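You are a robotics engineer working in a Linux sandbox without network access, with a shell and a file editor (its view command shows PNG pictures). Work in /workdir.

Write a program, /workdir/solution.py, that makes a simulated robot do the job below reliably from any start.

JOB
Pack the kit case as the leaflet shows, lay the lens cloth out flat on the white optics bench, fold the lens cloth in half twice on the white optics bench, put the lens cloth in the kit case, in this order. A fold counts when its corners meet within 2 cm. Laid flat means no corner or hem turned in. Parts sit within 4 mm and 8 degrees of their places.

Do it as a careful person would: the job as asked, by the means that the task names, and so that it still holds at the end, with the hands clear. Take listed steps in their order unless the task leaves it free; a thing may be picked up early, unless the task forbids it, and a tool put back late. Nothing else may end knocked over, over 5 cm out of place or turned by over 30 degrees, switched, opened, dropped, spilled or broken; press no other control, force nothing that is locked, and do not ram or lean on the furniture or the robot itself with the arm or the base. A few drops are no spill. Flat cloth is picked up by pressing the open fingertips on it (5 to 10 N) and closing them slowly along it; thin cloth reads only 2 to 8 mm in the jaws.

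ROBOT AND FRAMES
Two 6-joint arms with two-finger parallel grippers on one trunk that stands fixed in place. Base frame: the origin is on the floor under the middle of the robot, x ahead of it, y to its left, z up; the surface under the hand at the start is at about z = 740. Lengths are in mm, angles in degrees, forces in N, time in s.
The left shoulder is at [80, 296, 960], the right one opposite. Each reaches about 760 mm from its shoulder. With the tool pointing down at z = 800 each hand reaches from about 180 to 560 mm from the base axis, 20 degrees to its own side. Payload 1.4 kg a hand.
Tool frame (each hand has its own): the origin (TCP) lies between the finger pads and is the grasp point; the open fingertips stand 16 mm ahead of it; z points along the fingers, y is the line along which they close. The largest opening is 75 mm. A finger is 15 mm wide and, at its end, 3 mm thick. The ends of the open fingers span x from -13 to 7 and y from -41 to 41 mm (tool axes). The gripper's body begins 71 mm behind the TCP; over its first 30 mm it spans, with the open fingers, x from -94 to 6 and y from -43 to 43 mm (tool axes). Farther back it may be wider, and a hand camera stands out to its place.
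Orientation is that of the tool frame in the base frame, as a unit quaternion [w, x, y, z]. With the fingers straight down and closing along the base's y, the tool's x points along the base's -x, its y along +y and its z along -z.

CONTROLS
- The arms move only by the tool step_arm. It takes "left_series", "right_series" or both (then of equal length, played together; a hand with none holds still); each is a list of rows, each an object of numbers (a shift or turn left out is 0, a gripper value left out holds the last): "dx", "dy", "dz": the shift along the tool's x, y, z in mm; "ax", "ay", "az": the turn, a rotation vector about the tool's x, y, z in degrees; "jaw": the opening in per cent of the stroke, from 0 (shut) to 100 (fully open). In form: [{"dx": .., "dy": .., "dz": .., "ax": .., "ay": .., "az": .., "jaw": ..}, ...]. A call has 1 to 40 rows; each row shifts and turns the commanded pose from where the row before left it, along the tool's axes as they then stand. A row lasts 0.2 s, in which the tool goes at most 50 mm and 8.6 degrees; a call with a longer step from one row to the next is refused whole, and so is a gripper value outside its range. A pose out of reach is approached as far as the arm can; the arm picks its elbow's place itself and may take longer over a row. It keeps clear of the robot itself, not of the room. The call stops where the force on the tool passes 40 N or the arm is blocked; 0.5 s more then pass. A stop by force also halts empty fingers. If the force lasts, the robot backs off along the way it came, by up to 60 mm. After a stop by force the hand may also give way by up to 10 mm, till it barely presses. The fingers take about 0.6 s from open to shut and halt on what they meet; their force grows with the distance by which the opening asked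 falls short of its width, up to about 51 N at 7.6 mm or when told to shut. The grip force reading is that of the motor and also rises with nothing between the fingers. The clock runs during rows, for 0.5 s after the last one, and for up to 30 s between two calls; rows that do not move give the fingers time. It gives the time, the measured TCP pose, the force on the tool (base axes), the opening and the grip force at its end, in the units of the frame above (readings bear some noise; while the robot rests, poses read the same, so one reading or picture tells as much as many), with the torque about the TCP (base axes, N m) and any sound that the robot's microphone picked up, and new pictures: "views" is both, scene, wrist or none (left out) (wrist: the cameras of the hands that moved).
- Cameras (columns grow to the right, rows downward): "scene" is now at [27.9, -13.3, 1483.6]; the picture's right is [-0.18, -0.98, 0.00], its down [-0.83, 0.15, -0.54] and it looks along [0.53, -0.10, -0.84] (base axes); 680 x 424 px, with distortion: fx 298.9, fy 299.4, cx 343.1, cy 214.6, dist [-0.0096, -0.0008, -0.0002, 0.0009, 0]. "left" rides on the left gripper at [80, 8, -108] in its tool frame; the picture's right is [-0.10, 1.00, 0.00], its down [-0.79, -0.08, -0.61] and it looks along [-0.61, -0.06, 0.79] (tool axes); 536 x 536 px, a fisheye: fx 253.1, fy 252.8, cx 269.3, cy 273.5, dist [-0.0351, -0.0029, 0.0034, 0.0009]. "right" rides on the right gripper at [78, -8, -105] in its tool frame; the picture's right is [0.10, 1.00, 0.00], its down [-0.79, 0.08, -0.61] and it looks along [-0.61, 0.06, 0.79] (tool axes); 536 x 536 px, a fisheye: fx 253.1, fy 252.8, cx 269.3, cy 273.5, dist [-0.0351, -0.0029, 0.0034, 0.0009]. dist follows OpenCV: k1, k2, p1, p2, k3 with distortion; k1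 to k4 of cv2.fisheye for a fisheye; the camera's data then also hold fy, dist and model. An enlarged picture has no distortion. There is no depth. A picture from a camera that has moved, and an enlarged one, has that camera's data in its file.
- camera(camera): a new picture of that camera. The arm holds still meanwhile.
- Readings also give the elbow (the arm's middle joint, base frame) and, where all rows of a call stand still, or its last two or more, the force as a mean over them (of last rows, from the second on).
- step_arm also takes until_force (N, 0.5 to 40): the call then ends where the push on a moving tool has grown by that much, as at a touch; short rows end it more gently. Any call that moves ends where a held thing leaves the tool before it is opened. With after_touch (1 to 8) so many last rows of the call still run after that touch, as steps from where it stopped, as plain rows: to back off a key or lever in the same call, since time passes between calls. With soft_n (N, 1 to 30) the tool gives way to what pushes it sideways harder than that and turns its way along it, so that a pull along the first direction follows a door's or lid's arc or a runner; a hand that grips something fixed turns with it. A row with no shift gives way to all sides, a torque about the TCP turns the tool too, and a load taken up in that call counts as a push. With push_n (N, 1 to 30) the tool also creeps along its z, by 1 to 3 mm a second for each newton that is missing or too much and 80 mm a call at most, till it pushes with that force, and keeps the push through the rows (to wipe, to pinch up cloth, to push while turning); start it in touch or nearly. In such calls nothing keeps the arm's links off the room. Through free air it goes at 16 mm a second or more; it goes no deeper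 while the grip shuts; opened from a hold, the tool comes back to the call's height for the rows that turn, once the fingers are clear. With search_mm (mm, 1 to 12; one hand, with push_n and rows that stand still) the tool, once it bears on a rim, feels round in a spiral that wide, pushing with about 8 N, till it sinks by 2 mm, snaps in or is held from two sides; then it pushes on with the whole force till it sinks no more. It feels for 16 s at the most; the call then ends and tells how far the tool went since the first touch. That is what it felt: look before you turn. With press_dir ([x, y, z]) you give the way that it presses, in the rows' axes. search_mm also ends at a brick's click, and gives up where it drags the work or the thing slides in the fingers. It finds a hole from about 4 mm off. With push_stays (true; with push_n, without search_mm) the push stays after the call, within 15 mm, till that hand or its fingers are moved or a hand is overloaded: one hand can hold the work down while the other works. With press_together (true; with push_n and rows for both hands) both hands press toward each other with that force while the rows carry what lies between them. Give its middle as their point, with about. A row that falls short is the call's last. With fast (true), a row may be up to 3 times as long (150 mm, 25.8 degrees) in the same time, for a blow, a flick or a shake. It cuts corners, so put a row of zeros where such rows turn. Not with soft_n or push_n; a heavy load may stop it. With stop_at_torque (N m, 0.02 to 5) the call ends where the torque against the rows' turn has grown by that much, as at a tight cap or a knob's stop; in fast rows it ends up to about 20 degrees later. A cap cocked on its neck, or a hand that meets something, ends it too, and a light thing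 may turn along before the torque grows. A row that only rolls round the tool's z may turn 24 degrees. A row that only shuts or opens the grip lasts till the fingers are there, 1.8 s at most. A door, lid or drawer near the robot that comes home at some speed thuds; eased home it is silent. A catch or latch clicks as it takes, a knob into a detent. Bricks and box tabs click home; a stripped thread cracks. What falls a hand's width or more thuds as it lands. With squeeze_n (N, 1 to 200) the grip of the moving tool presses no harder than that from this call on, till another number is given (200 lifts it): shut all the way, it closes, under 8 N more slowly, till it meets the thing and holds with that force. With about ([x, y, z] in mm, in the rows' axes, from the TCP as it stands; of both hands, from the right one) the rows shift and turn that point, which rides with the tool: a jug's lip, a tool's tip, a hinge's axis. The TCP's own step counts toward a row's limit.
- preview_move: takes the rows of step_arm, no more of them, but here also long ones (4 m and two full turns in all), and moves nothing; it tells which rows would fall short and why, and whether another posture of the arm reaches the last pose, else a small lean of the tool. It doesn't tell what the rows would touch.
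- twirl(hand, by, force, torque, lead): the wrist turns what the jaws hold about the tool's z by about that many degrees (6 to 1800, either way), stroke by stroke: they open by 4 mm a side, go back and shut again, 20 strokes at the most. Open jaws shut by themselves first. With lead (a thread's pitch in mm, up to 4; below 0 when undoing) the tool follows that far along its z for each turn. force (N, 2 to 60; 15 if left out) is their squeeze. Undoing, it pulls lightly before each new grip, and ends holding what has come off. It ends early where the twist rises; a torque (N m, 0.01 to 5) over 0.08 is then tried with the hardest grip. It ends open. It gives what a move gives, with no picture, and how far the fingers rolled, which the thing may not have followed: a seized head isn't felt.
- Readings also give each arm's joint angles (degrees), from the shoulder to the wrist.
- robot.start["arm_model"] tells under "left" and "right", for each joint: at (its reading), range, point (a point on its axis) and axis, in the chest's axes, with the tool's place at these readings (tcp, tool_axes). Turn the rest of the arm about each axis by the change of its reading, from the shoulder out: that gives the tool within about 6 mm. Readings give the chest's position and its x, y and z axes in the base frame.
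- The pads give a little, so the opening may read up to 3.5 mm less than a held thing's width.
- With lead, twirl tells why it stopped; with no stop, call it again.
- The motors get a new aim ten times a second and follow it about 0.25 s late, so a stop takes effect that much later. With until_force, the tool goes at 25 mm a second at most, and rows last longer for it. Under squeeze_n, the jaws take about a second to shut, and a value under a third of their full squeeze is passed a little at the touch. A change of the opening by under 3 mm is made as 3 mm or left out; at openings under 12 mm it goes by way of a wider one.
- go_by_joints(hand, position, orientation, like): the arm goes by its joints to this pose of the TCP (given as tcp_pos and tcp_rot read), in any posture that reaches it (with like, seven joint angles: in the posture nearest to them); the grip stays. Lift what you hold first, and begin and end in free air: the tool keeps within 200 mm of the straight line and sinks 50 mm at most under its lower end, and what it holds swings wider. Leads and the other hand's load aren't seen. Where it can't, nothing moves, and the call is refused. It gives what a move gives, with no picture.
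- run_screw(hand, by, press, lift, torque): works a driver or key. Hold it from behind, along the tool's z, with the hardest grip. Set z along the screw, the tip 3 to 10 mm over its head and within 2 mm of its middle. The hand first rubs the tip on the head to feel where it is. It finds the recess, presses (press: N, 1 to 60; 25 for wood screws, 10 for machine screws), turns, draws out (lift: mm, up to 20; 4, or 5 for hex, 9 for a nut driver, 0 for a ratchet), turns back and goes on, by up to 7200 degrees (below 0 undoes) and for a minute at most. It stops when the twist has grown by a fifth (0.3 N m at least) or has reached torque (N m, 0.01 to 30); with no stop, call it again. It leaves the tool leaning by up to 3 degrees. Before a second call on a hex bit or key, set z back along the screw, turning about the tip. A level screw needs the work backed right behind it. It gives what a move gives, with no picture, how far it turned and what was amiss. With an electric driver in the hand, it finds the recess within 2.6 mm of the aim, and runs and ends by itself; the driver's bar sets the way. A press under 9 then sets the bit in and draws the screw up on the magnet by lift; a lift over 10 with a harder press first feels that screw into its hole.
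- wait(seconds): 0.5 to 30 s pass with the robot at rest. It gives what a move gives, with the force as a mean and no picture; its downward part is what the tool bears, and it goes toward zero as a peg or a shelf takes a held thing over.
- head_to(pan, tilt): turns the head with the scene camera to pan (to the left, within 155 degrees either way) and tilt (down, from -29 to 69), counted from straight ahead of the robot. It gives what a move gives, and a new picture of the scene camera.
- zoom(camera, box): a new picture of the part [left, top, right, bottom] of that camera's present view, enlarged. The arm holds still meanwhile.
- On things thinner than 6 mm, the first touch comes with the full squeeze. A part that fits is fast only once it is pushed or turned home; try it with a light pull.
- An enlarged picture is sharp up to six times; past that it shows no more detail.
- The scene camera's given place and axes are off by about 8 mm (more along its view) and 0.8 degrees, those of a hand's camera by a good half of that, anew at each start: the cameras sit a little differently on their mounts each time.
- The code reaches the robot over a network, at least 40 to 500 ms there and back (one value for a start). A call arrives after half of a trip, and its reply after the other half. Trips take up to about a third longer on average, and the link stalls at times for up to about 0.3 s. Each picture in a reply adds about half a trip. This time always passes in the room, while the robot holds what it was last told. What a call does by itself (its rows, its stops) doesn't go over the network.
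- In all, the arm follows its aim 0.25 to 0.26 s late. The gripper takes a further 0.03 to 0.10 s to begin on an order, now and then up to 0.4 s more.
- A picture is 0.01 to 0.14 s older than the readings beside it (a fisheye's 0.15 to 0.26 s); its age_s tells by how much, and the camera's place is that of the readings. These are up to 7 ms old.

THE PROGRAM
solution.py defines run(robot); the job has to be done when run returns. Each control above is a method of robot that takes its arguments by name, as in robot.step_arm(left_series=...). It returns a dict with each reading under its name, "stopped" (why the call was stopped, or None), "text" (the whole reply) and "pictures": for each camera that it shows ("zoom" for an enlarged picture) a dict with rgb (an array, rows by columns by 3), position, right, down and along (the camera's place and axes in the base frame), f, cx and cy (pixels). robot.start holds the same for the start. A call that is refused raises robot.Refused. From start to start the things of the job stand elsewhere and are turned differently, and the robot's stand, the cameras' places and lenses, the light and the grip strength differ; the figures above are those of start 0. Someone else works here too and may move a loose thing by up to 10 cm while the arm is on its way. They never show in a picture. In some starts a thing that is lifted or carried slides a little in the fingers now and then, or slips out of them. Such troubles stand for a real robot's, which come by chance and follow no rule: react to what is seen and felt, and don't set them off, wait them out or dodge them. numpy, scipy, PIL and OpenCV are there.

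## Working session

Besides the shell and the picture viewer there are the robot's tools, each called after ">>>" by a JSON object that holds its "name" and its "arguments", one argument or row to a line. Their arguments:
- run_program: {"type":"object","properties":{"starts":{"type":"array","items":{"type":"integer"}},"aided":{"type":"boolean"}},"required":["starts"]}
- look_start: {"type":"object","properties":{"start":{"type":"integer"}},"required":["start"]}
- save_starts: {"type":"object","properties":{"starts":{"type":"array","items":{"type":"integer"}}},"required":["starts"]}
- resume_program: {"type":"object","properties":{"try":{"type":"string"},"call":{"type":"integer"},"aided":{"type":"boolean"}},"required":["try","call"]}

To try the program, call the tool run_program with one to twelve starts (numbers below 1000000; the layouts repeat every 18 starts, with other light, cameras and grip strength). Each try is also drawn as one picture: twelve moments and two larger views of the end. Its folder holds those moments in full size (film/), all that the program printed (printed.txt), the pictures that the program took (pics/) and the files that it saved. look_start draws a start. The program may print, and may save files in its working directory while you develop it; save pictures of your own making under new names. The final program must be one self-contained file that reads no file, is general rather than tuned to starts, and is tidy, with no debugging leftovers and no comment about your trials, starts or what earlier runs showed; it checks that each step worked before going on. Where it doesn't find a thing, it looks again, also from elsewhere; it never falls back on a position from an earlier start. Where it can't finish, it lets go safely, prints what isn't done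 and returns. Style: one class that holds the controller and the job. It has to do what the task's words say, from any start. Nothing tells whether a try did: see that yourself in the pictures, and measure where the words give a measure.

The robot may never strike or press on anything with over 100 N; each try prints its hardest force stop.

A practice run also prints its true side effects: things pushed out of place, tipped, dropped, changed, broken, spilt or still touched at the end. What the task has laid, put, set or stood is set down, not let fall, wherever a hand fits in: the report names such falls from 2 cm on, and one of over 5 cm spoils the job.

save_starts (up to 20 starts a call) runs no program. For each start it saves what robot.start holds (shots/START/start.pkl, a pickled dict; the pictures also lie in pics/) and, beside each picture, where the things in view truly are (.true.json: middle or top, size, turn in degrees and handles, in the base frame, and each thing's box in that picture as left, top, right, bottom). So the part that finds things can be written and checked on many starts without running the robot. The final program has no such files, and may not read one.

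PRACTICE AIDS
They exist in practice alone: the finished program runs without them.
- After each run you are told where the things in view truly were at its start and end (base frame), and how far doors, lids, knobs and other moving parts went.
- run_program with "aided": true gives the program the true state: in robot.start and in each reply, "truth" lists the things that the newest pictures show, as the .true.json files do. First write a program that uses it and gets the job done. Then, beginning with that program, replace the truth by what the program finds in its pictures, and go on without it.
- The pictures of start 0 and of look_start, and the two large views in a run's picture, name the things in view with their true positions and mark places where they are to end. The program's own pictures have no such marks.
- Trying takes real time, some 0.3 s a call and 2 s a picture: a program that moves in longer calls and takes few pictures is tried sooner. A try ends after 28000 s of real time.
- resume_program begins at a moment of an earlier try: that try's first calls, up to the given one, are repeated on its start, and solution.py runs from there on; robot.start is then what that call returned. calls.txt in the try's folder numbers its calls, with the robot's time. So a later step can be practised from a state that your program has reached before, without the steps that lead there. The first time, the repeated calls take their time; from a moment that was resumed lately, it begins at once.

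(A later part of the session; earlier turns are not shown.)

View /workdir/dev/m.png

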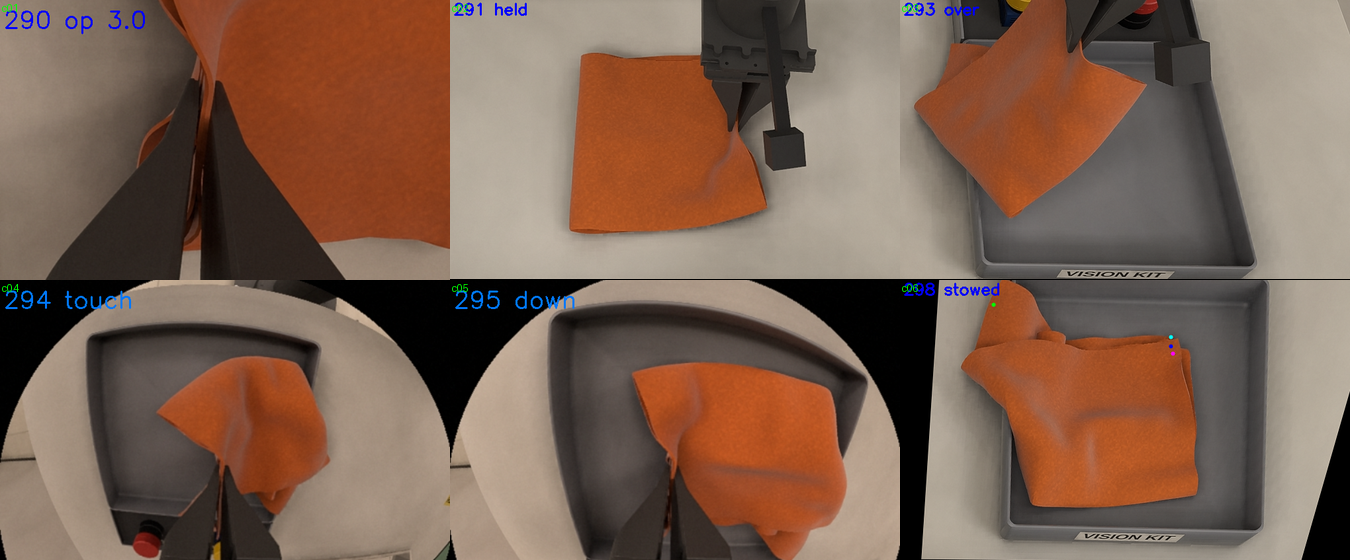

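```bash
cd /workdir && ls && wc -l src/*.py && cat src/00_head.py src/10_core.py
```

```text
__pycache__
dev
exp
pics
runs
shots
solution.py
src
start0
  276 src/00_head.py
  374 src/10_core.py
  133 src/20_motion.py
  117 src/30_find.py
  252 src/40_pack.py
   41 src/50_see_cloth.py
   52 src/60_cloth.py
 1245 total
"""Packs the vision kit, then spreads the lens cloth, folds it twice and stows it in the case.

The arms' readings are off by degrees, so one Kalman filter holds the errors of arms and cameras
together with the poses of all things. It is fed with outlines seen in the pictures.
Lengths are in mm and angles in degrees, joint angles in radians. Poses are 4 x 4 matrices.
"""
import itertools
from collections import namedtuple

import cv2
import numpy as np
from scipy import ndimage

BENCH = 740.0
SIDE = {"left": 1, "right": -1}
UP = np.array([0.0, 0.0, 1.0])


def unit(v):
    v = np.asarray(v, float)
    return v / (np.linalg.norm(v, axis=-1, keepdims=True) + 1e-12)


def length(v):
    return np.linalg.norm(v, axis=-1)


def heading(v):
    return np.degrees(np.arctan2(v[1], v[0]))


def toward(angle):
    return np.array([np.cos(np.radians(angle)), np.sin(np.radians(angle)), 0.0])


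def wrap(angle, period=360.0):
    return (angle + period / 2) % period - period / 2


def crossing(a, along_a, b, along_b):
    """Where two level lines meet."""
    return a + along_a * np.cross(b - a, along_b)[2] / (np.cross(along_a, along_b)[2] + 1e-9)


def at_height(point, z):
    return np.array([point[0], point[1], z], float)


def turn(vector):
    return cv2.Rodrigues(np.radians(np.asarray(vector, float)))[0]


def turn_vector(matrix):
    return np.degrees(cv2.Rodrigues(np.ascontiguousarray(matrix))[0].ravel())


def frame(position=(0, 0, 0), axes=None):
    pose = np.eye(4)
    pose[:3, 3] = position
    if axes is not None:
        pose[:3, :3] = axes
    return pose


def nudge(six):
    return frame(six[:3], turn(six[3:]))


def inverse(pose):
    return frame(-pose[:3, 3] @ pose[:3, :3], pose[:3, :3].T)


def apply(pose, points):
    return np.asarray(points, float) @ pose[:3, :3].T + pose[:3, 3]


def shifted(pose, shift):
    return frame(pose[:3, 3] + shift, pose[:3, :3])


def gap(start, end):
    """The shift and the turn, in base axes, that lead from one pose to another."""
    return end[:3, 3] - start[:3, 3], turn_vector(end[:3, :3] @ start[:3, :3].T)


def blend(start, end, share):
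    shift, twist = gap(start, end)
    return frame(start[:3, 3] + share * shift, turn(share * twist) @ start[:3, :3])


def tool_axes(yaw, tilt=0.0, roll=0.0):
    """Fingers down; tilt swings their tips toward the heading yaw, roll to the left of it."""
    return turn(UP * yaw) @ turn([roll, 0, 0]) @ turn([0, 180 - tilt, 0])


def ring(radius, z):
    angles = np.linspace(0, 2 * np.pi, 32, endpoint=False)
    return np.c_[radius * np.cos(angles), radius * np.sin(angles), np.full(32, z)]


def box(xs, ys, zs):
    return np.array(list(itertools.product(xs, ys, zs)), float)


def filled(piece):
    """Points all over a convex piece."""
    pairs = np.array(list(itertools.combinations(piece, 2)))
    return np.concatenate([piece] + [share * pairs[:, 0] + (1 - share) * pairs[:, 1] for share in (0.25, 0.5, 0.75)])


def outside_box(points, low, high):
    """How far points lie outside of a box; below 0 they are inside."""
    beyond = np.maximum(np.asarray(low) - points, points - np.asarray(high))
    return length(beyond.clip(0)) + beyond.max(-1).clip(max=0)


# Things are unions of convex pieces. Their origin is the middle of the underside.
SHAPES = {
    "case": [box((-148, 148), (-110, 110), (0, 34))],
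    "camera": [box((-14.4, 14.4), (-14.4, 14.4), (0, 37.9)), np.r_[ring(13.7, 38), ring(13.7, 50)]],
    "lens": [np.r_[ring(16.6, 0), ring(17.05, 30), ring(17.05, 44), ring(14.2, 50)]],
    "dust cap": [np.r_[ring(17.1, 0), ring(17.1, 15), ring(16.1, 16)]],
    "lens cap": [np.r_[ring(18, 0), ring(18, 15), ring(17, 16)]],
}
# The straight stretches of the case's rim: middle of the outer edge, heading outward, half length.
CASE_RIM = [((148, 0), 0, 106), ((110, 110), 90, 34), ((110, -110), -90, 34), ((-38, 109.7), 90, 98),
            ((-38, -109.7), -90, 98), ((-147.7, 0), 180, 98), ((71.7, 0), 0, 98)]
PARTS = ("camera", "lens", "dust cap", "lens cap")
CAPS = {"dust cap": "camera", "lens cap": "lens"}
HEIGHT = {name: max(piece[:, 2].max() for piece in pieces) for name, pieces in SHAPES.items()}
# Where each part belongs: on which thing, and where in that thing's frame.
SEATS = {"camera": ("case", (108, 53.5, 4)), "lens": ("case", (108, -53.5, 4)),
         "dust cap": ("camera", (0, 0, 46)), "lens cap": ("lens", (0, 0, 44))}
DEPTH = {"camera": 24, "lens": 24, "dust cap": 4, "lens cap": 6}
TRAY = (-38, 0, 4)
FOAM = 28.0
CLOSING = np.r_[np.linspace(1, 0, 13), np.zeros(5)]
WIDTH = {"camera": 29, "lens": 34, "dust cap": 34, "lens cap": 36}
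HUES = {"lens cap": (0, 11), "cloth": (21, 9), "dust cap": (46, 12), "camera": (220, 18)}

# Coarse brightness patterns in cells of 30 mm: the leaflet's print and the case amid the bench.
LEAFLET_PRINT = ("88888888888889 89869968977985 97799999999988 84477585489678 75686556567557 "
                 "78768778777668 88878435883369 86786443884469 64674447884468 65578768875578")
CASE_PRINT = "999999999 " + "911111119 " * 3 + "933333339 " * 7 + "777777777 999999999"
LEAFLET_SLOPE = np.array([0.454, 0, 0.891])

# The gripper in its tool frame; a finger's y counts from its pad outward.
FINGER_END = np.r_[box((-5.5, 5.5), (0.2, 2), (16,)), box((-8, 7), (0.2, 2.5), (14,)),
                   box((-31,), (1.1, 6.9), (-9,)), box((7,), (0.2, 6.9), (-9,))]
FINGER_ROOT = np.r_[box((-33, 8), (-1, 8), (-8,)), box((-94, 8), (-1, 35), (-70,))]
GRIPPER = [box((-96, 10), (-50, 50), (-105, -68)), box((-80, -10), (-34, 34), (-200, -100))]
TIP = np.array([0.0, 0.0, 16.0])
SHOULDER = np.array([60.0, 300.0, 960.0])
LINKS = (264.0, 252.3, 74.0)
WRIST_TO_TCP = np.array([44.5, 0.0, 166.2])
STIFFNESS = np.array([80e3, 80e3, 80e3, 10e3, 10e3, 10e3])  # N mm per radian
MID_POSTURE = np.array([0.0, 0.5, 1.2, 0.9, 0.0, 0.0])


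def joints(hand, pose):
    """Joint angles for a tool pose: yaw, three pitches, wrist swing and roll."""
    x, z = pose[:3, 0], pose[:3, 2]
    wrist = apply(pose, -WRIST_TO_TCP) - SHOULDER * [1, SIDE[hand], 1]
    yaw = np.arctan2(wrist[1], wrist[0])
    out = np.array([np.cos(yaw), np.sin(yaw), 0])
    across = np.array([-out[1], out[0], 0])
    last = np.arctan2(z @ out, z[2]) % (2 * np.pi)
    reach, rise = wrist @ out - 20 - LINKS[2] * np.sin(last), wrist[2] - LINKS[2] * np.cos(last)
    upper, fore = LINKS[:2]
    elbow = np.arccos(np.clip((reach ** 2 + rise ** 2 - upper ** 2 - fore ** 2) / (2 * upper * fore), -1, 1))
    lift = np.arctan2(reach, rise) - np.arctan2(fore * np.sin(elbow), upper + fore * np.cos(elbow))
    unrolled = np.cos(last) * out - np.sin(last) * UP
    roll = np.arctan2(-unrolled @ pose[:3, 1], unrolled @ x)
    return np.array([yaw, lift, elbow, last - lift - elbow, np.arcsin(np.clip(z @ across, -1, 1)), roll])


def chain(hand, q):
    """The tool pose for these joint angles, and a point and the axis of each joint."""
    out = np.array([np.cos(q[0]), np.sin(q[0]), 0])
    across = np.array([-out[1], out[0], 0])
    points = [SHOULDER * [1, SIDE[hand], 1]]
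    points.append(points[0] + 20 * out)
    for pitch, link in zip(np.cumsum(q[1:4]), LINKS):
        along = np.sin(pitch) * out + np.cos(pitch) * UP
        points.append(points[-1] + link * along)
    x = np.cos(pitch) * out - np.sin(pitch) * UP
    y, z = np.cos(q[4]) * across - np.sin(q[4]) * along, np.cos(q[4]) * along + np.sin(q[4]) * across
    axes = np.array([np.cos(q[5]) * x + np.sin(q[5]) * y, np.cos(q[5]) * y - np.sin(q[5]) * x, z]).T
    pose = frame(points[-1] + axes @ WRIST_TO_TCP, axes)
    return pose, np.array(points + points[-1:]), np.array([UP, across, across, across, -x, z])


def slack(hand, pose):
    """How many degrees the tightest joint is from its limit in this pose, or the wrist from the trunk."""
    q = np.degrees(joints(hand, pose))
    off_trunk = max(apply(pose, -WRIST_TO_TCP)[0] - 238, pose[2, 3] - 940) / 2
    return min(q[2] - 18, 152 - q[2], q[1] + 60, 86 - abs(q[3]), 80 - abs(q[4]), 115 - abs(q[5]), off_trunk)


def to_pixels(view, points):
    """Projects points that are given in the camera's own frame."""
    x, y, z = np.moveaxis(points, -1, 0)
    k = view.get("dist", (0, 0, 0, 0))
    radius = np.hypot(x, y) + 1e-9
    if view.get("model") == "fisheye":
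        t = np.minimum(np.arctan2(radius, z), 1.6)
        scale = t * (1 + k[0] * t ** 2 + k[1] * t ** 4 + k[2] * t ** 6 + k[3] * t ** 8) / radius
    else:
        t = np.minimum(radius / np.maximum(z, 1e-3), 2.0)
        scale = t * (1 + k[0] * t ** 2 + k[1] * t ** 4) / radius
    return np.stack([view["cx"] - 0.5 + view["f"] * x * scale,
                     view["cy"] - 0.5 + view.get("fy", view["f"]) * y * scale], -1)


def to_rays(view, pixels):
    """Unit rays through pixels, in the camera's own frame."""
    pixels = np.asarray(pixels, float)
    x = (pixels[..., 0] + 0.5 - view["cx"]) / view["f"]
    y = (pixels[..., 1] + 0.5 - view["cy"]) / view.get("fy", view["f"])
    fisheye = view.get("model") == "fisheye"
    k = view.get("dist", (0, 0, 0, 0))
    t = radius = np.hypot(x, y) + 1e-9
    for _ in range(6):
        t = radius / (1 + k[0] * t ** 2 + k[1] * t ** 4 + fisheye * (k[2] * t ** 6 + k[3] * t ** 8))
    angle = t if fisheye else np.arctan(t)
    return np.stack([x / radius * np.sin(angle), y / radius * np.sin(angle), np.cos(angle)], -1)


def in_picture(view, pixels, margin=4):
    size = np.array(view["rgb"].shape[1::-1])
    inside = ((pixels > margin) & (pixels < size - 1 - margin)).all(-1)
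    if view.get("model") == "fisheye":
        inside &= length(pixels - [view["cx"], view["cy"]]) < size[0] / 2 - 6 - margin
    return inside


def sample(image, pixels, order=1):
    return ndimage.map_coordinates(image, [pixels[..., 1], pixels[..., 0]], order=order, mode="nearest")


def blur(image, sigma):
    return cv2.GaussianBlur(np.asarray(image, np.float32), (0, 0), sigma)


def disc(radius):
    return cv2.getStructuringElement(cv2.MORPH_ELLIPSE, (2 * int(radius) + 1,) * 2)


def coloured(view, name):
    """Which pixels have the colour of this thing."""
    if "hsv" not in view:
        view["hsv"] = cv2.split(cv2.cvtColor(blur(view["rgb"] / 255.0, 0.6), cv2.COLOR_RGB2HSV))
    hue, saturation, value = view["hsv"]
    if name in HUES:
        return (np.abs(wrap(hue - HUES[name][0])) < HUES[name][1]) & (saturation > 0.42) & (value > 0.1)
    white = np.percentile(value[::4, ::4], 85)
    return value < 0.36 * white if name == "lens" else (value > 0.6 * white) & (saturation < 0.27)


def grid(xs, ys, z=BENCH):
    return np.stack(np.meshgrid(xs, ys, [z], indexing="ij"), -1)[:, :, 0].astype(float)


def silhouette(corners):
    """The corners of a convex piece that lie on its outline as seen from the origin, in order."""
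    axis = unit(unit(corners).mean(0))
    right = unit(np.cross([0.01, 1, 0.02], axis))
    flat = np.c_[corners @ right, corners @ np.cross(axis, right)] / np.maximum(corners @ axis, 1)[:, None]
    return cv2.convexHull((1000 * flat).astype(np.float32), returnPoints=False)[:, 0]


def beyond_outline(rim, rays):
    """The angle (radians) by which rays pass outside of an outline; below 0 they hit the piece."""
    return -(rays @ unit(np.cross(rim, np.roll(rim, -1, 0))).T).min(-1)


Corner = namedtuple("Corner", "tip out flaw")
# A pinch at a point of the hem: the inner finger comes down depth inside of it, against the heading out.
Pinch = namedtuple("Pinch", "point out yaw depth thickness tilt span", defaults=(20, 2, 0, 48))


class Setback(Exception):
    """A step did not work out and has to be begun again."""


class KitPacker:
    def __init__(self, robot):
        self.robot = robot
        self.reply = robot.start
        self.random = np.random.default_rng(0)
        self.mean, self.cov, self.slots = np.zeros(0), np.zeros((0, 0)), {}
        self.things, self.clicked = {}, set()
        self.leaflet = self.front_edge = None
        self.aim = {hand: self.read_pose(hand) for hand in SIDE}
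        self.aim_known = {hand: True for hand in SIDE}
        self.posture = {hand: joints(hand, self.aim[hand]) for hand in SIDE}
        self.scene = self.view(robot.start, "scene")
        self.reset("scene mount", [6, 6, 10, 0.6, 0.6, 0.6])
        for hand in SIDE:
            self.reset(hand + " mount", [3, 3, 5, 0.4, 0.4, 0.4])
            self.reset(hand + " zero", [1.5, 1.5, 2.5, 2.5, 2.5, 1.5])
            self.reset(hand + " gain", [0.6, 1, 1, 1, 0.6, 0.3])
            self.reset(hand + " base", [10, 6, 5, 0.4, 0.8, 0.2])
            self.reset(hand + " play", self.PLAY)

    # ------------------------------------------------------------------ calls and pictures

    def call(self, control, **arguments):
        reply = getattr(self.robot, control)(**arguments)
        if "left_tcp_pos" in reply:
            self.reply = reply
            for hand in SIDE:
                posture = joints(hand, self.read_pose(hand))
                self.forget_play(hand, length(posture - self.posture[hand]))
                self.posture[hand] = posture
        return reply

    def read_pose(self, hand):
        w, *xyz = self.reply[hand + "_tcp_rot"]
        angle = 2 * np.degrees(np.arctan2(length(xyz), w))
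        return frame(self.reply[hand + "_tcp_pos"], turn(unit(xyz) * angle))

    def opening(self, hand):
        return self.reply[hand + "_opening"]

    @staticmethod
    def view(reply, camera, key=None):
        return dict(reply["pictures"][key or camera], camera=camera)

    def picture(self, camera):
        return self.view(self.call("camera", camera=camera), camera)

    def face(self, point):
        way = np.asarray(point) - [0, 0, self.scene["position"][2]]
        tilt = np.clip(np.degrees(np.arctan2(-way[2], length(way[:2]) - 30)), 0, 66)
        self.scene = self.view(self.call("head_to", pan=float(heading(way)), tilt=float(tilt)), "scene")

    def close_up(self, points):
        """An enlarged picture of the scene camera that just holds these points."""
        if not in_picture(self.scene, self.project(self.scene, points), 12).all():
            self.face(np.mean(points, 0))
        pixels = self.project(self.scene, points)
        size = np.array(self.scene["rgb"].shape[1::-1])
        half = size / 2 * np.clip((np.ptp(pixels, axis=0) / size).max(), 1 / 7, 1)
        middle = np.clip((pixels.min(0) + pixels.max(0)) / 2, half, size - half)
        edges = [int(round(v)) for v in np.r_[middle - half, middle + half]]
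        return self.view(self.call("zoom", camera="scene", box=edges), "scene", "zoom")

    # ------------------------------------------------------------------ the filter

    PLAY = np.array([1.0, 1.0, 1.0, 0.25, 0.25, 0.25])

    def reset(self, name, spread):
        """Starts the six error terms of this name anew."""
< truncated lines 374-404 >
... posture, mean):
        zero, gain, base, play = (mean[self.slots[hand + term]] for term in (" zero", " gain", " base", " play"))
        pose = chain(hand, posture + np.radians(zero + gain * (posture - MID_POSTURE)))[0]
        foot = SHOULDER * [1, SIDE[hand], 1]
        return shifted(nudge(base) @ shifted(pose, -foot), foot) @ nudge(play)

    def pose(self, name, mean=None):
        """The true pose of a hand or a thing."""
        mean = self.mean if mean is None else mean
        if name is None:
            return np.eye(4)
        if name in SIDE:
            return self.true_pose(name, self.posture[name], mean)
        parent, pose = self.things[name]
        return self.pose(parent, mean) @ pose @ nudge(mean[self.slots[name]])

    def place(self, name):
        return self.pose(name)[:3, 3]

    def terms(self, name):
        """The filter's entries on which the pose of a hand or a thing depends."""
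        if name in SIDE:
            return [i for term in (" zero", " gain", " base", " play") for i in self.slots[name + term]]
        return list(self.slots[name]) + self.terms(self.things[name][0]) if name in self.things else []

    def eye(self, view, mean=None):
        """The true pose of the camera that took a picture; a hand must not have moved since."""
        mean = self.mean if mean is None else mean
        camera = view["camera"]
        if "mount" not in view:
            axes = turn(turn_vector(np.array([view["right"], view["down"], view["along"]], float).T))
            view["mount"] = frame(view["position"], axes)
            if camera in SIDE:
                view["mount"] = inverse(self.read_pose(camera)) @ view["mount"]
        carrier = self.pose(camera if camera in SIDE else None, mean)
        return carrier @ view["mount"] @ nudge(mean[self.slots[camera + " mount"]])

    def project(self, view, points):
        return to_pixels(view, apply(inverse(self.eye(view)), points))

    def on_level(self, view, pixels, z=BENCH):
        """Where the rays through these pixels meet a level plane."""
        eye = self.eye(view)
        rays = to_rays(view, pixels) @ eye[:3, :3].T
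        return eye[:3, 3] + rays * ((z - eye[2, 3]) / np.minimum(rays[..., 2:], -1e-3))

    def absorb(self, terms, step, information):
        """Takes over a fit that moved these terms by step and gained this information on them."""
        prior = self.cov[np.ix_(terms, terms)]
        link = self.cov[:, terms]
        self.mean = self.mean + link @ np.linalg.solve(prior + 1e-9 * np.eye(len(terms)), step)
        self.cov = self.cov - link @ np.linalg.solve(np.eye(len(terms)) + information @ prior, information) @ link.T
        self.cov = (self.cov + self.cov.T) / 2

    # ------------------------------------------------------------------ outlines

    def pieces(self, name):
        """The convex pieces of a thing or of a hand's finger ends, in its own frame."""
        if name in SIDE:
            return [(FINGER_END + [0, self.opening(name) / 2, 0]) * [1, side, 1] for side in (1, -1)]
        return SHAPES[name]

    def hand_bulk(self, hand, opening):
        """Generous convex pieces round a gripper and, last, its camera, in the tool frame."""
        roots = [(FINGER_ROOT + [0, opening / 2, 0]) * [1, side, 1] for side in (1, -1)]
        return roots + GRIPPER + [box((-10, 108), 8 * SIDE[hand] + np.array([-15, 15]), (-140, -98))]

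    def robot_bulk(self, camera):
        """Convex pieces of the robot that may hide things from a camera, in the base frame."""
        bulk = []
        for hand in SIDE:
            pieces = self.hand_bulk(hand, self.opening(hand))
            bulk += [apply(self.pose(hand), piece) for piece in (pieces[:-1] if hand == camera else pieces)]
            if hand != camera:
                points, cube = chain(hand, self.posture[hand])[1], box(*[(-48, 48)] * 3)
                bulk += [np.r_[cube + a, cube + b, cube + a + 50 * UP] for a, b in zip(points[1:4], points[2:5])]
        return bulk

    def hidden(self, view, points):
        """Which points the robot or the leaflet hides in a picture."""
        from_base = inverse(self.eye(view))
        rays = unit(apply(from_base, points))
        sheet = apply(self.leaflet, [up * LEAFLET_SLOPE + [0, y, 0] for up in (30, 300) for y in (-210, 210)])
        rims = [apply(from_base, piece) for piece in self.robot_bulk(view["camera"]) + [sheet]]
        return np.any([beyond_outline(rim[silhouette(rim)], rays) < 0 for rim in rims], 0)

    @staticmethod
    def case_marks(eye, focal):
        """Edges on the case's rim; the foot of the case is lost in its shadow."""
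        marks = []
        for middle, angle, half in CASE_RIM:
            along, by_foam = toward(angle - 90), middle == CASE_RIM[-1][0]
            for point in at_height(middle, 34) + np.arange(-half, half, 6.0)[:, None] * along:
                wall = focal * 34 * (eye - point) @ toward(angle) / length(eye - point) ** 2
                if wall < 0:
                    marks.append((point, -along if by_foam else along, "dark"))
                elif wall > 5:
                    marks.append((point - 1.4 * toward(angle), along, "ridge"))
        return marks

    @staticmethod
    def lens_marks(eye, shaded):
        """The edge of the lens's glass and its bright ring, which also show against the dark case."""
        marks = []
        for angle in range(0, 360, 10):
            out, along = toward(angle), toward(angle - 90)
            if unit(eye - 50 * UP)[2] > 0.65 and not shaded:
                marks.append((11.7 * out + 50 * UP, along, "blue"))
            if unit(eye - 17 * out - 30 * UP) @ out > 0.2:
                marks.append((17 * out + 29.5 * UP, along, "ridge"))
        return marks

    @staticmethod
    def outline_marks(rim):
        sides = np.roll(rim, -1, 0) - rim
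        run = np.r_[0, np.cumsum(length(sides))]
        marks = np.arange(0.5, run[-1], 2.5)
        return [(rim[i] + unit(sides[i]) * (mark - run[i]), unit(sides[i]), "dark")
                for mark, i in zip(marks, np.searchsorted(run, marks) - 1)]

    def outline(self, view, names, mean):
        """Points on the free edges of these things: owner, place and tangent in its frame, kind of edge."""
        from_base = inverse(self.eye(view, mean))
        rims = []
        for name in list(self.things) + list(SIDE):
            relative = from_base @ self.pose(name, mean)
            for number, piece in enumerate(self.pieces(name)):
                rims.append((name, number, relative, piece[silhouette(apply(relative, piece))]))
        bulk = [apply(inverse(self.eye(view)), piece) for piece in self.robot_bulk(view["camera"])]
        screens = [(name, apply(relative, rim)) for name, _, relative, rim in rims]
        screens += [(None, piece[silhouette(piece)]) for piece in bulk]
        columns = []
        for index, (name, number, relative, rim) in enumerate(rims):
            if name not in names:
                continue
            eye = inverse(relative)[:3, 3]
            marks = self.case_marks(eye, view["f"]) if name == "case" else self.outline_marks(rim)
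            if name == "lens":
                marks += self.lens_marks(eye, self.things[name][0] in SIDE)
            points, along, kind = map(np.array, zip(*marks))
            seen, kind = apply(relative, points), kind.astype("U5")
            free = in_picture(view, to_pixels(view, seen))
            for other, (screen_name, screen) in enumerate(screens):
                apart = beyond_outline(screen, unit(seen)) > 3 / view["f"]
                if name in CAPS and screen_name in ("case", CAPS[name]):
                    kind[~apart] = "warm"
                elif name in PARTS and screen_name == "case":
                    kind[~apart & ((name, number) == ("camera", 0))] = "blue"
                    free &= apart | (kind != "dark") & (apply(self.pose(name, mean), points)[:, 2] > BENCH + FOAM)
                elif other != index:
                    free &= apart
            columns.append((np.full(free.sum(), names.index(name)), points[free], along[free], kind[free]))
        return [np.concatenate(column) for column in zip(*columns)]

    @staticmethod
    def shades(view):
        """For each kind of edge an image that rises outward across it, or peaks on it if it is a ridge."""
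        if "shades" not in view:
            light = blur((view["rgb"] / 255.0) ** 2.2, 0.7)
            light /= np.percentile(light[::4, ::4], 90, axis=(0, 1)).astype(np.float32) + 1e-3
            red, _, blue = cv2.split(light)
            view["shades"] = {"dark": light.min(2), "ridge": np.sqrt(light.min(2) + 0.01), "warm": blue - red,
                              "blue": 2 * blur(np.sqrt(red + 0.05) - np.sqrt(blue + 0.05), 0.7)}
        return view["shades"]

    def find_edges(self, view, pixels, normals, kind, reach):
        """How far along each normal the nearest strong edge of its kind lies, and whether there is one."""
        steps = np.arange(-reach.max() - 4, reach.max() + 4.1, 0.5)
        track = pixels[:, None] + normals[:, None] * steps[:, None]
        profile = np.zeros(track.shape[:2])
        for key, image in self.shades(view).items():
            profile[kind == key] = sample(image, track[kind == key])
        inner, middle, outer = profile[:, :-12], profile[:, 6:-6], profile[:, 12:]
        strength = profile[:, 8:-4] - profile[:, 4:-8]
        strength = np.where(kind[:, None] == "ridge", 1.5 * (middle - np.maximum(inner, outer)), strength)
        steps = steps[6:-6]
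        near = np.exp(-0.5 * (steps / (1.3 * reach[:, None])) ** 2) * (np.abs(steps) <= reach[:, None])
        best, rows = np.clip(np.argmax(strength * near, 1), 1, len(steps) - 2), np.arange(len(pixels))
        before, peak, after = (strength[rows, best + i] for i in (-1, 0, 1))
        fraction = np.clip(0.25 * (before - after) / np.minimum(before - 2 * peak + after, -1e-6), -0.5, 0.5)
        clear = (kind != "dark") | (outer[rows, best] > 1.5 * inner[rows, best])
        return steps[best] + fraction, clear & (peak > 0.04)

    def match(self, view, names, terms, start, reaches):
        """Pulls the outlines onto the picture's edges, searching less widely each round."""
        def relatives(mean):
            from_base = inverse(self.eye(view, mean))
            return np.array([(from_base @ self.pose(name, mean))[:3] for name in names])

        def moved(step):
            mean = self.mean.copy()
            mean[terms] += step
            return mean

        prior = self.cov[np.ix_(terms, terms)]
        stiffness = np.linalg.inv(prior + 1e-9 * np.eye(len(terms)))
        step = start
        slopes = np.array([relatives(moved(step + 0.01 * e)) for e in np.eye(len(terms))])
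        slopes = (slopes - relatives(moved(step))) / 0.01
        for number, widest in enumerate(reaches):
            if number % 2 == 0:
                owner, places, tangents, kind = self.outline(view, names, moved(step))
                if len(owner) < 6:
                    return None
                places = np.c_[places, np.ones(len(owner))]
                shifts = np.einsum("tnij,nj->nit", slopes[:, owner], places)
            relative = relatives(moved(step))[owner]
            seen = np.einsum("nij,nj->ni", relative, places)
            pixels = to_pixels(view, seen)
            lens = np.stack([to_pixels(view, seen + 0.01 * e) - pixels for e in np.eye(3)], -1) / 0.01
            normals = unit(np.einsum("nij,njk,nk->ni", lens, relative[:, :, :3], tangents))[:, ::-1] * [1, -1]
            flow = lens @ shifts
            jacobian = np.einsum("ni,nit->nt", normals, flow)
            noise = np.hypot(0.5, 0.45 * view["f"] / length(seen))
            spread = np.sqrt(((jacobian @ prior) * jacobian).sum(1))
            reach = np.minimum(3 * spread, widest) + 2.5 * noise
            offset, found = self.find_edges(view, pixels, normals, kind, reach)
            for _ in range(4):
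                weight = found / (1 + (offset / (0.4 * reach)) ** 2) ** 2 / (0.7 * reach) ** 2
                information = jacobian.T @ (jacobian * weight[:, None])
                change = np.linalg.solve(information + stiffness, jacobian.T @ (weight * offset) - stiffness @ step)
                step, offset = step + change, offset - jacobian @ change
        hit = found & (np.abs(offset) < 1.3 * noise)
        counts = {name: (int(hit[owner == i].sum()), int((owner == i).sum())) for i, name in enumerate(names)}
        return dict(step=step, information=information, counts=counts, pixels=pixels, normals=normals, flow=flow,
                    kind=kind, score=hit.sum() - 0.3 * (~hit).sum() - 0.3 * step @ stiffness @ step)

    def likely_starts(self, view, terms, fit, count):
        """Draws from the filter's doubt the steps that lay the outlines best on the blurred picture."""
        values, vectors = np.linalg.eigh(self.cov[np.ix_(terms, terms)])
        steps = 1.2 * (self.random.normal(size=(3000, len(terms))) * np.sqrt(np.maximum(values, 0))) @ vectors.T
        pixels = fit["pixels"][::2] + np.einsum("nit,st->sni", fit["flow"][::2], steps)
        across = 5 * fit["normals"][::2]
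        image = blur(self.shades(view)["dark"], 4)
        score = np.clip(sample(image, pixels + across, 0) - sample(image, pixels - across, 0), -0.1, 0.3).sum(1)
        return steps[np.argsort(-score)[:count]]

    def observe(self, view, names=None, starts=0):
        """Fits the outlines of things to a picture and updates the filter.

        Returns for each thing in view the share of its outline that was found. Things that do not
        fit are left out of the update. With starts, that many other first guesses are tried too.
        """
        own = [view["camera"]] if view["camera"] in SIDE else []
        names = list(self.things if names is None else names)
        names += [hand for hand in own if self.reply[hand + "_grip_force"] < 5]
        shares = {}
        while names:
            terms = set(self.slots[view["camera"] + " mount"])
            terms = sorted(terms.union(*(self.terms(name) for name in names + own)))
            guesses = [np.zeros(len(terms))]
            if starts:
                first = self.match(view, names, terms, guesses[0], (0,))
                guesses += list(self.likely_starts(view, terms, first, starts)) if first else []
            fits = [self.match(view, names, terms, guess, (14, 10, 6, 3, 1, 0, 0)) for guess in guesses]
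            fit = max(filter(None, fits), key=lambda f: f["score"], default=None)
            if fit is None:
                break
            shares.update({name: hits / count for name, (hits, count) in fit["counts"].items() if count >= 8})
            wrong = [name for name in names if shares.get(name, 1) < 0.45]
            if not wrong:
                self.absorb(terms, fit["step"], fit["information"])
                break
            names = [name for name in names if name not in wrong]
        return shares
```

```bash
cd /workdir && cat src/20_motion.py
```

```text
    # ------------------------------------------------------------------ motion

    def command_for(self, hand, target):
        """The pose to ask of an arm so that its tool truly gets to the target."""
        pose = target
        for _ in range(4):
            posture = joints(hand, pose)
            pose = chain(hand, posture)[0] @ inverse(self.true_pose(hand, posture, self.mean)) @ target
        return pose

    def leeway(self, hand, target):
        return slack(hand, self.command_for(hand, target))

    def first_in_reach(self, hand, poses, margin):
        return next((pose for pose in poses if slack(hand, pose) > -19 and self.leeway(hand, pose) > margin), None)

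    def leaning(self, hand, pose, margin=0):
        """The pose, leant about the fingertips away from the shoulder as far as the reach needs."""
        tip = apply(pose, TIP)
        across = toward(heading(tip - SHOULDER * [1, SIDE[hand], 1]) - 90)
        leant = (frame(tip, turn(lean * across) @ pose[:3, :3]) @ frame(-TIP) for lean in range(0, 91, 3))
        reached = self.first_in_reach(hand, leant, margin)
        return pose if reached is None else reached

    def clearance(self, points, ignore=()):
        """The least distance from these points to the leaflet and to the things on the bench."""
        sheet = self.leaflet @ frame(axes=turn([0, np.degrees(np.arcsin(LEAFLET_SLOPE[0])), 0]))
        gaps = [outside_box(apply(inverse(sheet), points), (-4, -216, -100), (200, 216, 304))]
        for name in set(self.things) - set(ignore):
            local = apply(inverse(self.pose(name)), points)
            if name == "case":
                gaps.append(outside_box(local, *SHAPES[name][0][[0, -1]]))
            else:
                gaps.append(outside_box(np.c_[length(local[:, :2]), local[:, 2]], (-19, -9), (19, HEIGHT[name])))
        return np.min(gaps)

    def hand_points(self, hand, opening):
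        """Points all over a hand, in its tool frame."""
        fingers = [(FINGER_END + [0, opening / 2, 0]) * [1, side, 1] for side in (1, -1)]
        return np.concatenate([filled(piece) for piece in fingers + self.hand_bulk(hand, opening)])

    def move(self, paths, pace=40, relative=False, **options):
        """Leads hands through lists of true poses.

        With relative, each arm keeps its present lag behind its command, so that small steps come true.
        """
        ways = {}
        for hand, path in paths.items():
            lag, twist = gap(self.read_pose(hand), self.aim[hand]) if relative else np.zeros((2, 3))
            commands = [self.command_for(hand, self.leaning(hand, pose)) for pose in path]
            ways[hand] = [frame(c[:3, 3] + lag, turn(twist) @ c[:3, :3]) for c in commands]
        return self.follow(ways, pace, **options)

    def follow(self, commands, pace, jaw=None, rest=0, **options):
        """Goes through lists of commanded poses; pace is the longest row, jaw the opening in mm."""
        ways = {hand: [self.aim[hand], *way] for hand, way in commands.items()}
        legs = np.array([[length(np.array(gap(a, b))) for a, b in zip(way, way[1:])] for way in ways.values()])
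        counts = np.ceil((legs / [pace, 8]).max((0, 2)) + 1e-6).astype(int)
        steps = {hand: [blend(a, b, (i + 1) / n) for a, b, n in zip(way, way[1:], counts) for i in range(n)]
                 + way[-1:] * rest for hand, way in ways.items()}
        for first in range(0, counts.sum() + rest, 40):
            batch = {hand: poses[first:first + 40] for hand, poses in steps.items()}
            reply = self.play(batch, [] if jaw is None else [jaw], **options)
            if reply["stopped"]:
                break
        return reply

    def play(self, steps, openings, **options):
        """Sends one call's rows and keeps track of the commanded poses."""
        series = {}
        for hand, poses in steps.items():
            poses.insert(0, self.aim[hand])
            changes = [inverse(a) @ b for a, b in zip(poses, poses[1:])]
            rows = [np.r_[change[:3, 3], turn_vector(change[:3, :3])].round(4).tolist() for change in changes]
            series[hand + "_series"] = [dict(zip(("dx", "dy", "dz", "ax", "ay", "az"), row)) for row in rows]
            for row, opening in zip(series[hand + "_series"], openings):
                row["jaw"] = float(opening / 0.75)
        reply = self.call("step_arm", **series, **options)
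        if any("out of reach" in key for key in reply):
            reply["stopped"] = reply["stopped"] or "out of reach"
        for hand, poses in steps.items():
            read = self.read_pose(hand)
            if "now the measured one" in (reply["stopped"] or ""):
                self.aim[hand], self.aim_known[hand] = read, False
            elif reply["stopped"] or "push_n" in options:
                nearest = min(poses, key=lambda pose: length(np.array(gap(pose, read))) @ [1, 2])
                self.aim[hand], self.aim_known[hand] = frame(read[:3, 3], nearest[:3, :3]), False
            else:
                self.aim[hand] = poses[-1]
        return reply

    def go(self, hand, *poses, **options):
        return self.move({hand: poses}, **options)

    def travel(self, paths, **options):
        """A move that ends in free air, where the readings tell what the arms have been commanded."""
        reply = self.move(paths, **options)
        if reply["stopped"]:
            raise Setback("the move was stopped: " + reply["stopped"])
        for hand in paths:
            if not self.aim_known[hand]:
                self.aim[hand], self.aim_known[hand] = self.read_pose(hand), True
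        return reply

    def loaded(self, hand, command, point, force):
        """The command under which the soft arm stays in a pose while it exerts a force at a point of its tool."""
        posture = joints(hand, command)
        _, pivots, axes = chain(hand, posture)
        return chain(hand, posture + np.cross(axes, apply(command, point) - pivots) @ force / STIFFNESS)[0]

    def press(self, poses, point, forces, **options):
        """Hands press straight down with one force after the other; point is where, in the tool frame."""
        steps = {hand: [self.loaded(hand, self.command_for(hand, pose), point, -force * UP) for force in forces]
                 for hand, pose in poses.items()}
        return self.follow(steps, 10, **options)

    def grip(self, hands, *openings, **options):
        rows = [{"jaw": opening / 0.75} for opening in openings]
        return self.call("step_arm", **{hand + "_series": rows for hand in hands}, **options)

    def rise(self, hands, height, **options):
        """Lifts hands straight up, to this height of the TCP at the least."""
        return self.travel({hand: [shifted(self.pose(hand), UP * max(0, height - self.place(hand)[2]))]
                            for hand in hands}, **options)

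    def park(self, hands, **options):
        """Takes hands out of the scene camera's sight."""
        spots = {hand: frame([250, 520 * SIDE[hand], 980], tool_axes(30 * SIDE[hand])) for hand in hands}
        paths = {hand: [shifted(self.pose(hand), UP * max(0, 870 - self.place(hand)[2])), spot]
                 for hand, spot in spots.items() if length(spot[:3, 3] - self.place(hand)) > 50}
        if paths:
            self.travel(paths, pace=48, **options)
```

```bash
cd /workdir && cat src/50_see_cloth.py src/60_cloth.py exp/c.py
```

```text
    # ------------------------------------------------------------------ seeing the cloth

    def hem(self, view):
        """The cloth's outline as points 2 mm apart, anticlockwise, and which of them border on something bright."""
        mask = cv2.morphologyEx(coloured(view, "cloth").astype(np.uint8), cv2.MORPH_CLOSE, disc(2))
        rims = [rim[:, 0] for rim in cv2.findContours(mask, cv2.RETR_EXTERNAL, cv2.CHAIN_APPROX_NONE)[0]]
        rims = [rim for rim in rims if len(rim) > 60 and length(self.on_level(view, rim.mean(0)) - [450, 0, BENCH]) < 750]
        if not rims:
            raise Setback("the cloth is not in sight")
        pixels = ndimage.gaussian_filter1d(max(rims, key=cv2.contourArea).astype(float), 0.8, 0, mode="wrap")
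        points = self.on_level(view, pixels, BENCH + 2)
        run = np.cumsum(length(points - np.roll(points, 1, 0)))
        points = np.transpose([np.interp(np.arange(0, run[-1], 2.0), run, axis, period=run[-1]) for axis in points.T])
        outward = np.cross(unit(np.roll(points, -2, 0) - np.roll(points, 2, 0)), UP)
        beside = self.project(view, points + 4 * outward)
        return points, in_picture(view, beside) & ~sample(coloured(view, "lens"), beside, 0)

    def corners(self, view):
        """The pointed places of the cloth's outline: tip, heading outward, and how unlike a true corner each is."""
        points, free = self.hem(view)
        ahead, behind = ([np.roll(points, side * step, 0) for step in (3, 8, 13, 30)] for side in (-1, 1))
        first, second = unit(ahead[2] - ahead[0]), unit(behind[2] - behind[0])
        angle = np.degrees(np.arctan2(np.cross(first, second)[:, 2], (first * second).sum(1))) % 360
        jut = np.cross(points - behind[0], unit(ahead[0] - behind[0]))[:, 2]
        jut += np.cross(points - behind[1], unit(ahead[1] - behind[1]))[:, 2]
        found = []
        for i in np.flatnonzero((jut == ndimage.maximum_filter1d(jut, 11, mode="wrap")) & (jut > 7) & free):
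            bent = sum(abs(np.cross(way[i], spot[i] - side[0][i])[2])
                       for way, side in ((first, ahead), (second, behind)) for spot in (points, side[1]))
            apex = crossing(ahead[2][i], ahead[3][i] - ahead[2][i], behind[2][i], behind[3][i] - behind[2][i])
            tip, reach = (apex, 3) if length(apex - points[i]) < 12 else (points[i], 2)
            out = heading(unit(tip - ahead[reach][i]) + unit(tip - behind[reach][i]))
            found.append(Corner(tip, out, abs(angle[i] - 88) / 15 + bent / 3))
        return found

    def corner_near(self, views, guess, out, radius):
        """The corner that lies and points about as expected, or None."""
        found = [(length(corner.tip - guess) / radius + abs(wrap(corner.out - out)) / 45 + corner.flaw / 6, corner)
                 for view in views for corner in self.corners(view)]
        return min(found + [(1.7, None)], key=lambda entry: entry[0])[1]

    # ------------------------------------------------------------------ handling cloth

    def tip(self, hand):
        return apply(self.pose(hand), TIP)

    def upright(self, hand, point, yaw, least_tilt=0, roll=0):
        """A pose with the fingertips side by side at a point, tilted and turned no more than the reach needs."""
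        options = sorted(itertools.product(range(least_tilt, 43, 3), (0, 10, -10, 20, -20)), key=lambda o: o[0] + 0.7 * abs(o[1]))
        turns = [tool_axes(yaw + swing, tilt, roll) for tilt, swing in options]
        return self.first_in_reach(hand, [frame(point - axes @ TIP + 6 * abs(axes[2, 0]) * UP, axes) for axes in turns], 7)

    def pinch_poses(self, hand, grasp):
        """The poses of a hand while it shuts on an edge: the inner finger rests on the cloth, the outer on the bench."""
        point, out, yaw, depth, thickness, tilt, span = grasp
        on_edge = depth < span
        middle = at_height(point, BENCH + thickness * span / depth / 2) + (span / 2 - depth) * toward(out)
        roll = np.degrees((thickness + 0.5) / depth) * on_edge * np.sign(wrap(yaw - out))
        pose = self.upright(hand, middle, yaw, tilt, roll)
        return [shifted(pose, -0.4 * on_edge * span * (1 - share) * toward(out)) for share in CLOSING]

    def pinch(self, grasps, force=7):
        """Presses the open fingertips on edges of the cloth and closes them slowly."""
        ways = {hand: self.pinch_poses(hand, grasp) for hand, grasp in grasps.items()}
        span = max(grasp.span for grasp in grasps.values())
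        self.rise(ways, BENCH + 60)
        self.travel({hand: [shifted(way[0], 60 * UP), shifted(way[0], 24 * UP)] for hand, way in ways.items()}, jaw=span)
        self.move({hand: way[:1] for hand, way in ways.items()}, pace=10, relative=True)
        self.press({hand: way[0] for hand, way in ways.items()}, TIP, [force])
        loads = -force * UP * np.minimum(np.arange(len(CLOSING))[::-1, None] / 3, 1)
        self.play({hand: [self.loaded(hand, self.command_for(hand, pose), TIP, load) for pose, load in zip(way, loads)]
                   for hand, way in ways.items()}, span * CLOSING, squeeze_n=200)

    def let_go(self, outs):
        """Opens the fingers so that only the outer one moves, and brushes the edge outward with the inner one."""
        steps = {}
        for hand, out in outs.items():
            lag = self.aim[hand][:3, 3] - self.read_pose(hand)[:3, 3]
            poses = [shifted(self.pose(hand), lag + shift * toward(out) + lift * UP)
                     for shift, lift in ((2, 0), (8, 0), (14, 0), (20, 0), (27, 0), (34, 2), (38, 12), (38, 28), (34, 45))]
            steps[hand] = [self.command_for(hand, self.leaning(hand, pose)) for pose in poses]
        self.play(steps, (0, 12, 24, 36))

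    def lead(self, ways, pace=30, **options):
        """Leads fingertips through lists of (point, yaw) or (point, yaw, tilt), as far as the wrists can turn."""
        paths = {hand: [] for hand in ways}
        for hand, way in ways.items():
            for point, yaw, *tilt in way:
                bearing = heading(point - SHOULDER * [1, SIDE[hand], 1])
                axes = tool_axes(bearing + np.clip(yaw - bearing, -106, 106), *tilt)
                paths[hand].append(self.leaning(hand, frame(point, axes) @ frame(-TIP), 5))
        return self.travel(paths, pace=pace, **options)
L,R='left','right'; Y=70; X=300; EDGE=269
def quad(k,y=Y+30):
    cs=k.corners(k.close_up([X+150,y,740]+box((-210,200),(-240,240),(0,))))
    q=[max(cs,key=lambda c:c.tip@d).tip for d in ([1,1,0],[1,-1,0],[-1,1,0],[-1,-1,0])]; say('NOTE quad',np.array(q)[:,:2].round().tolist()); return q
def grasp(k,spec,span=48):
    for i in range(3):
        k.pinch({h:Pinch(*s)._replace(depth=s[3]+4*i) for h,s in spec.items()}); say('NOTE op',[(k.opening(h),k.tip(h).round().tolist()) for h in spec])
        for h in spec: k.w(h,'op %.1f'%k.opening(h),90)
        spec={h:s for h,s in spec.items() if k.opening(h)<.6}
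        if not spec: return
    raise Setback('grasp')
def tips(k): say('NOTE tips',[k.tip(h).round().tolist() for h in (R,L)],[k.reply[h+'_contact_force'][1] for h in (R,L)])
```

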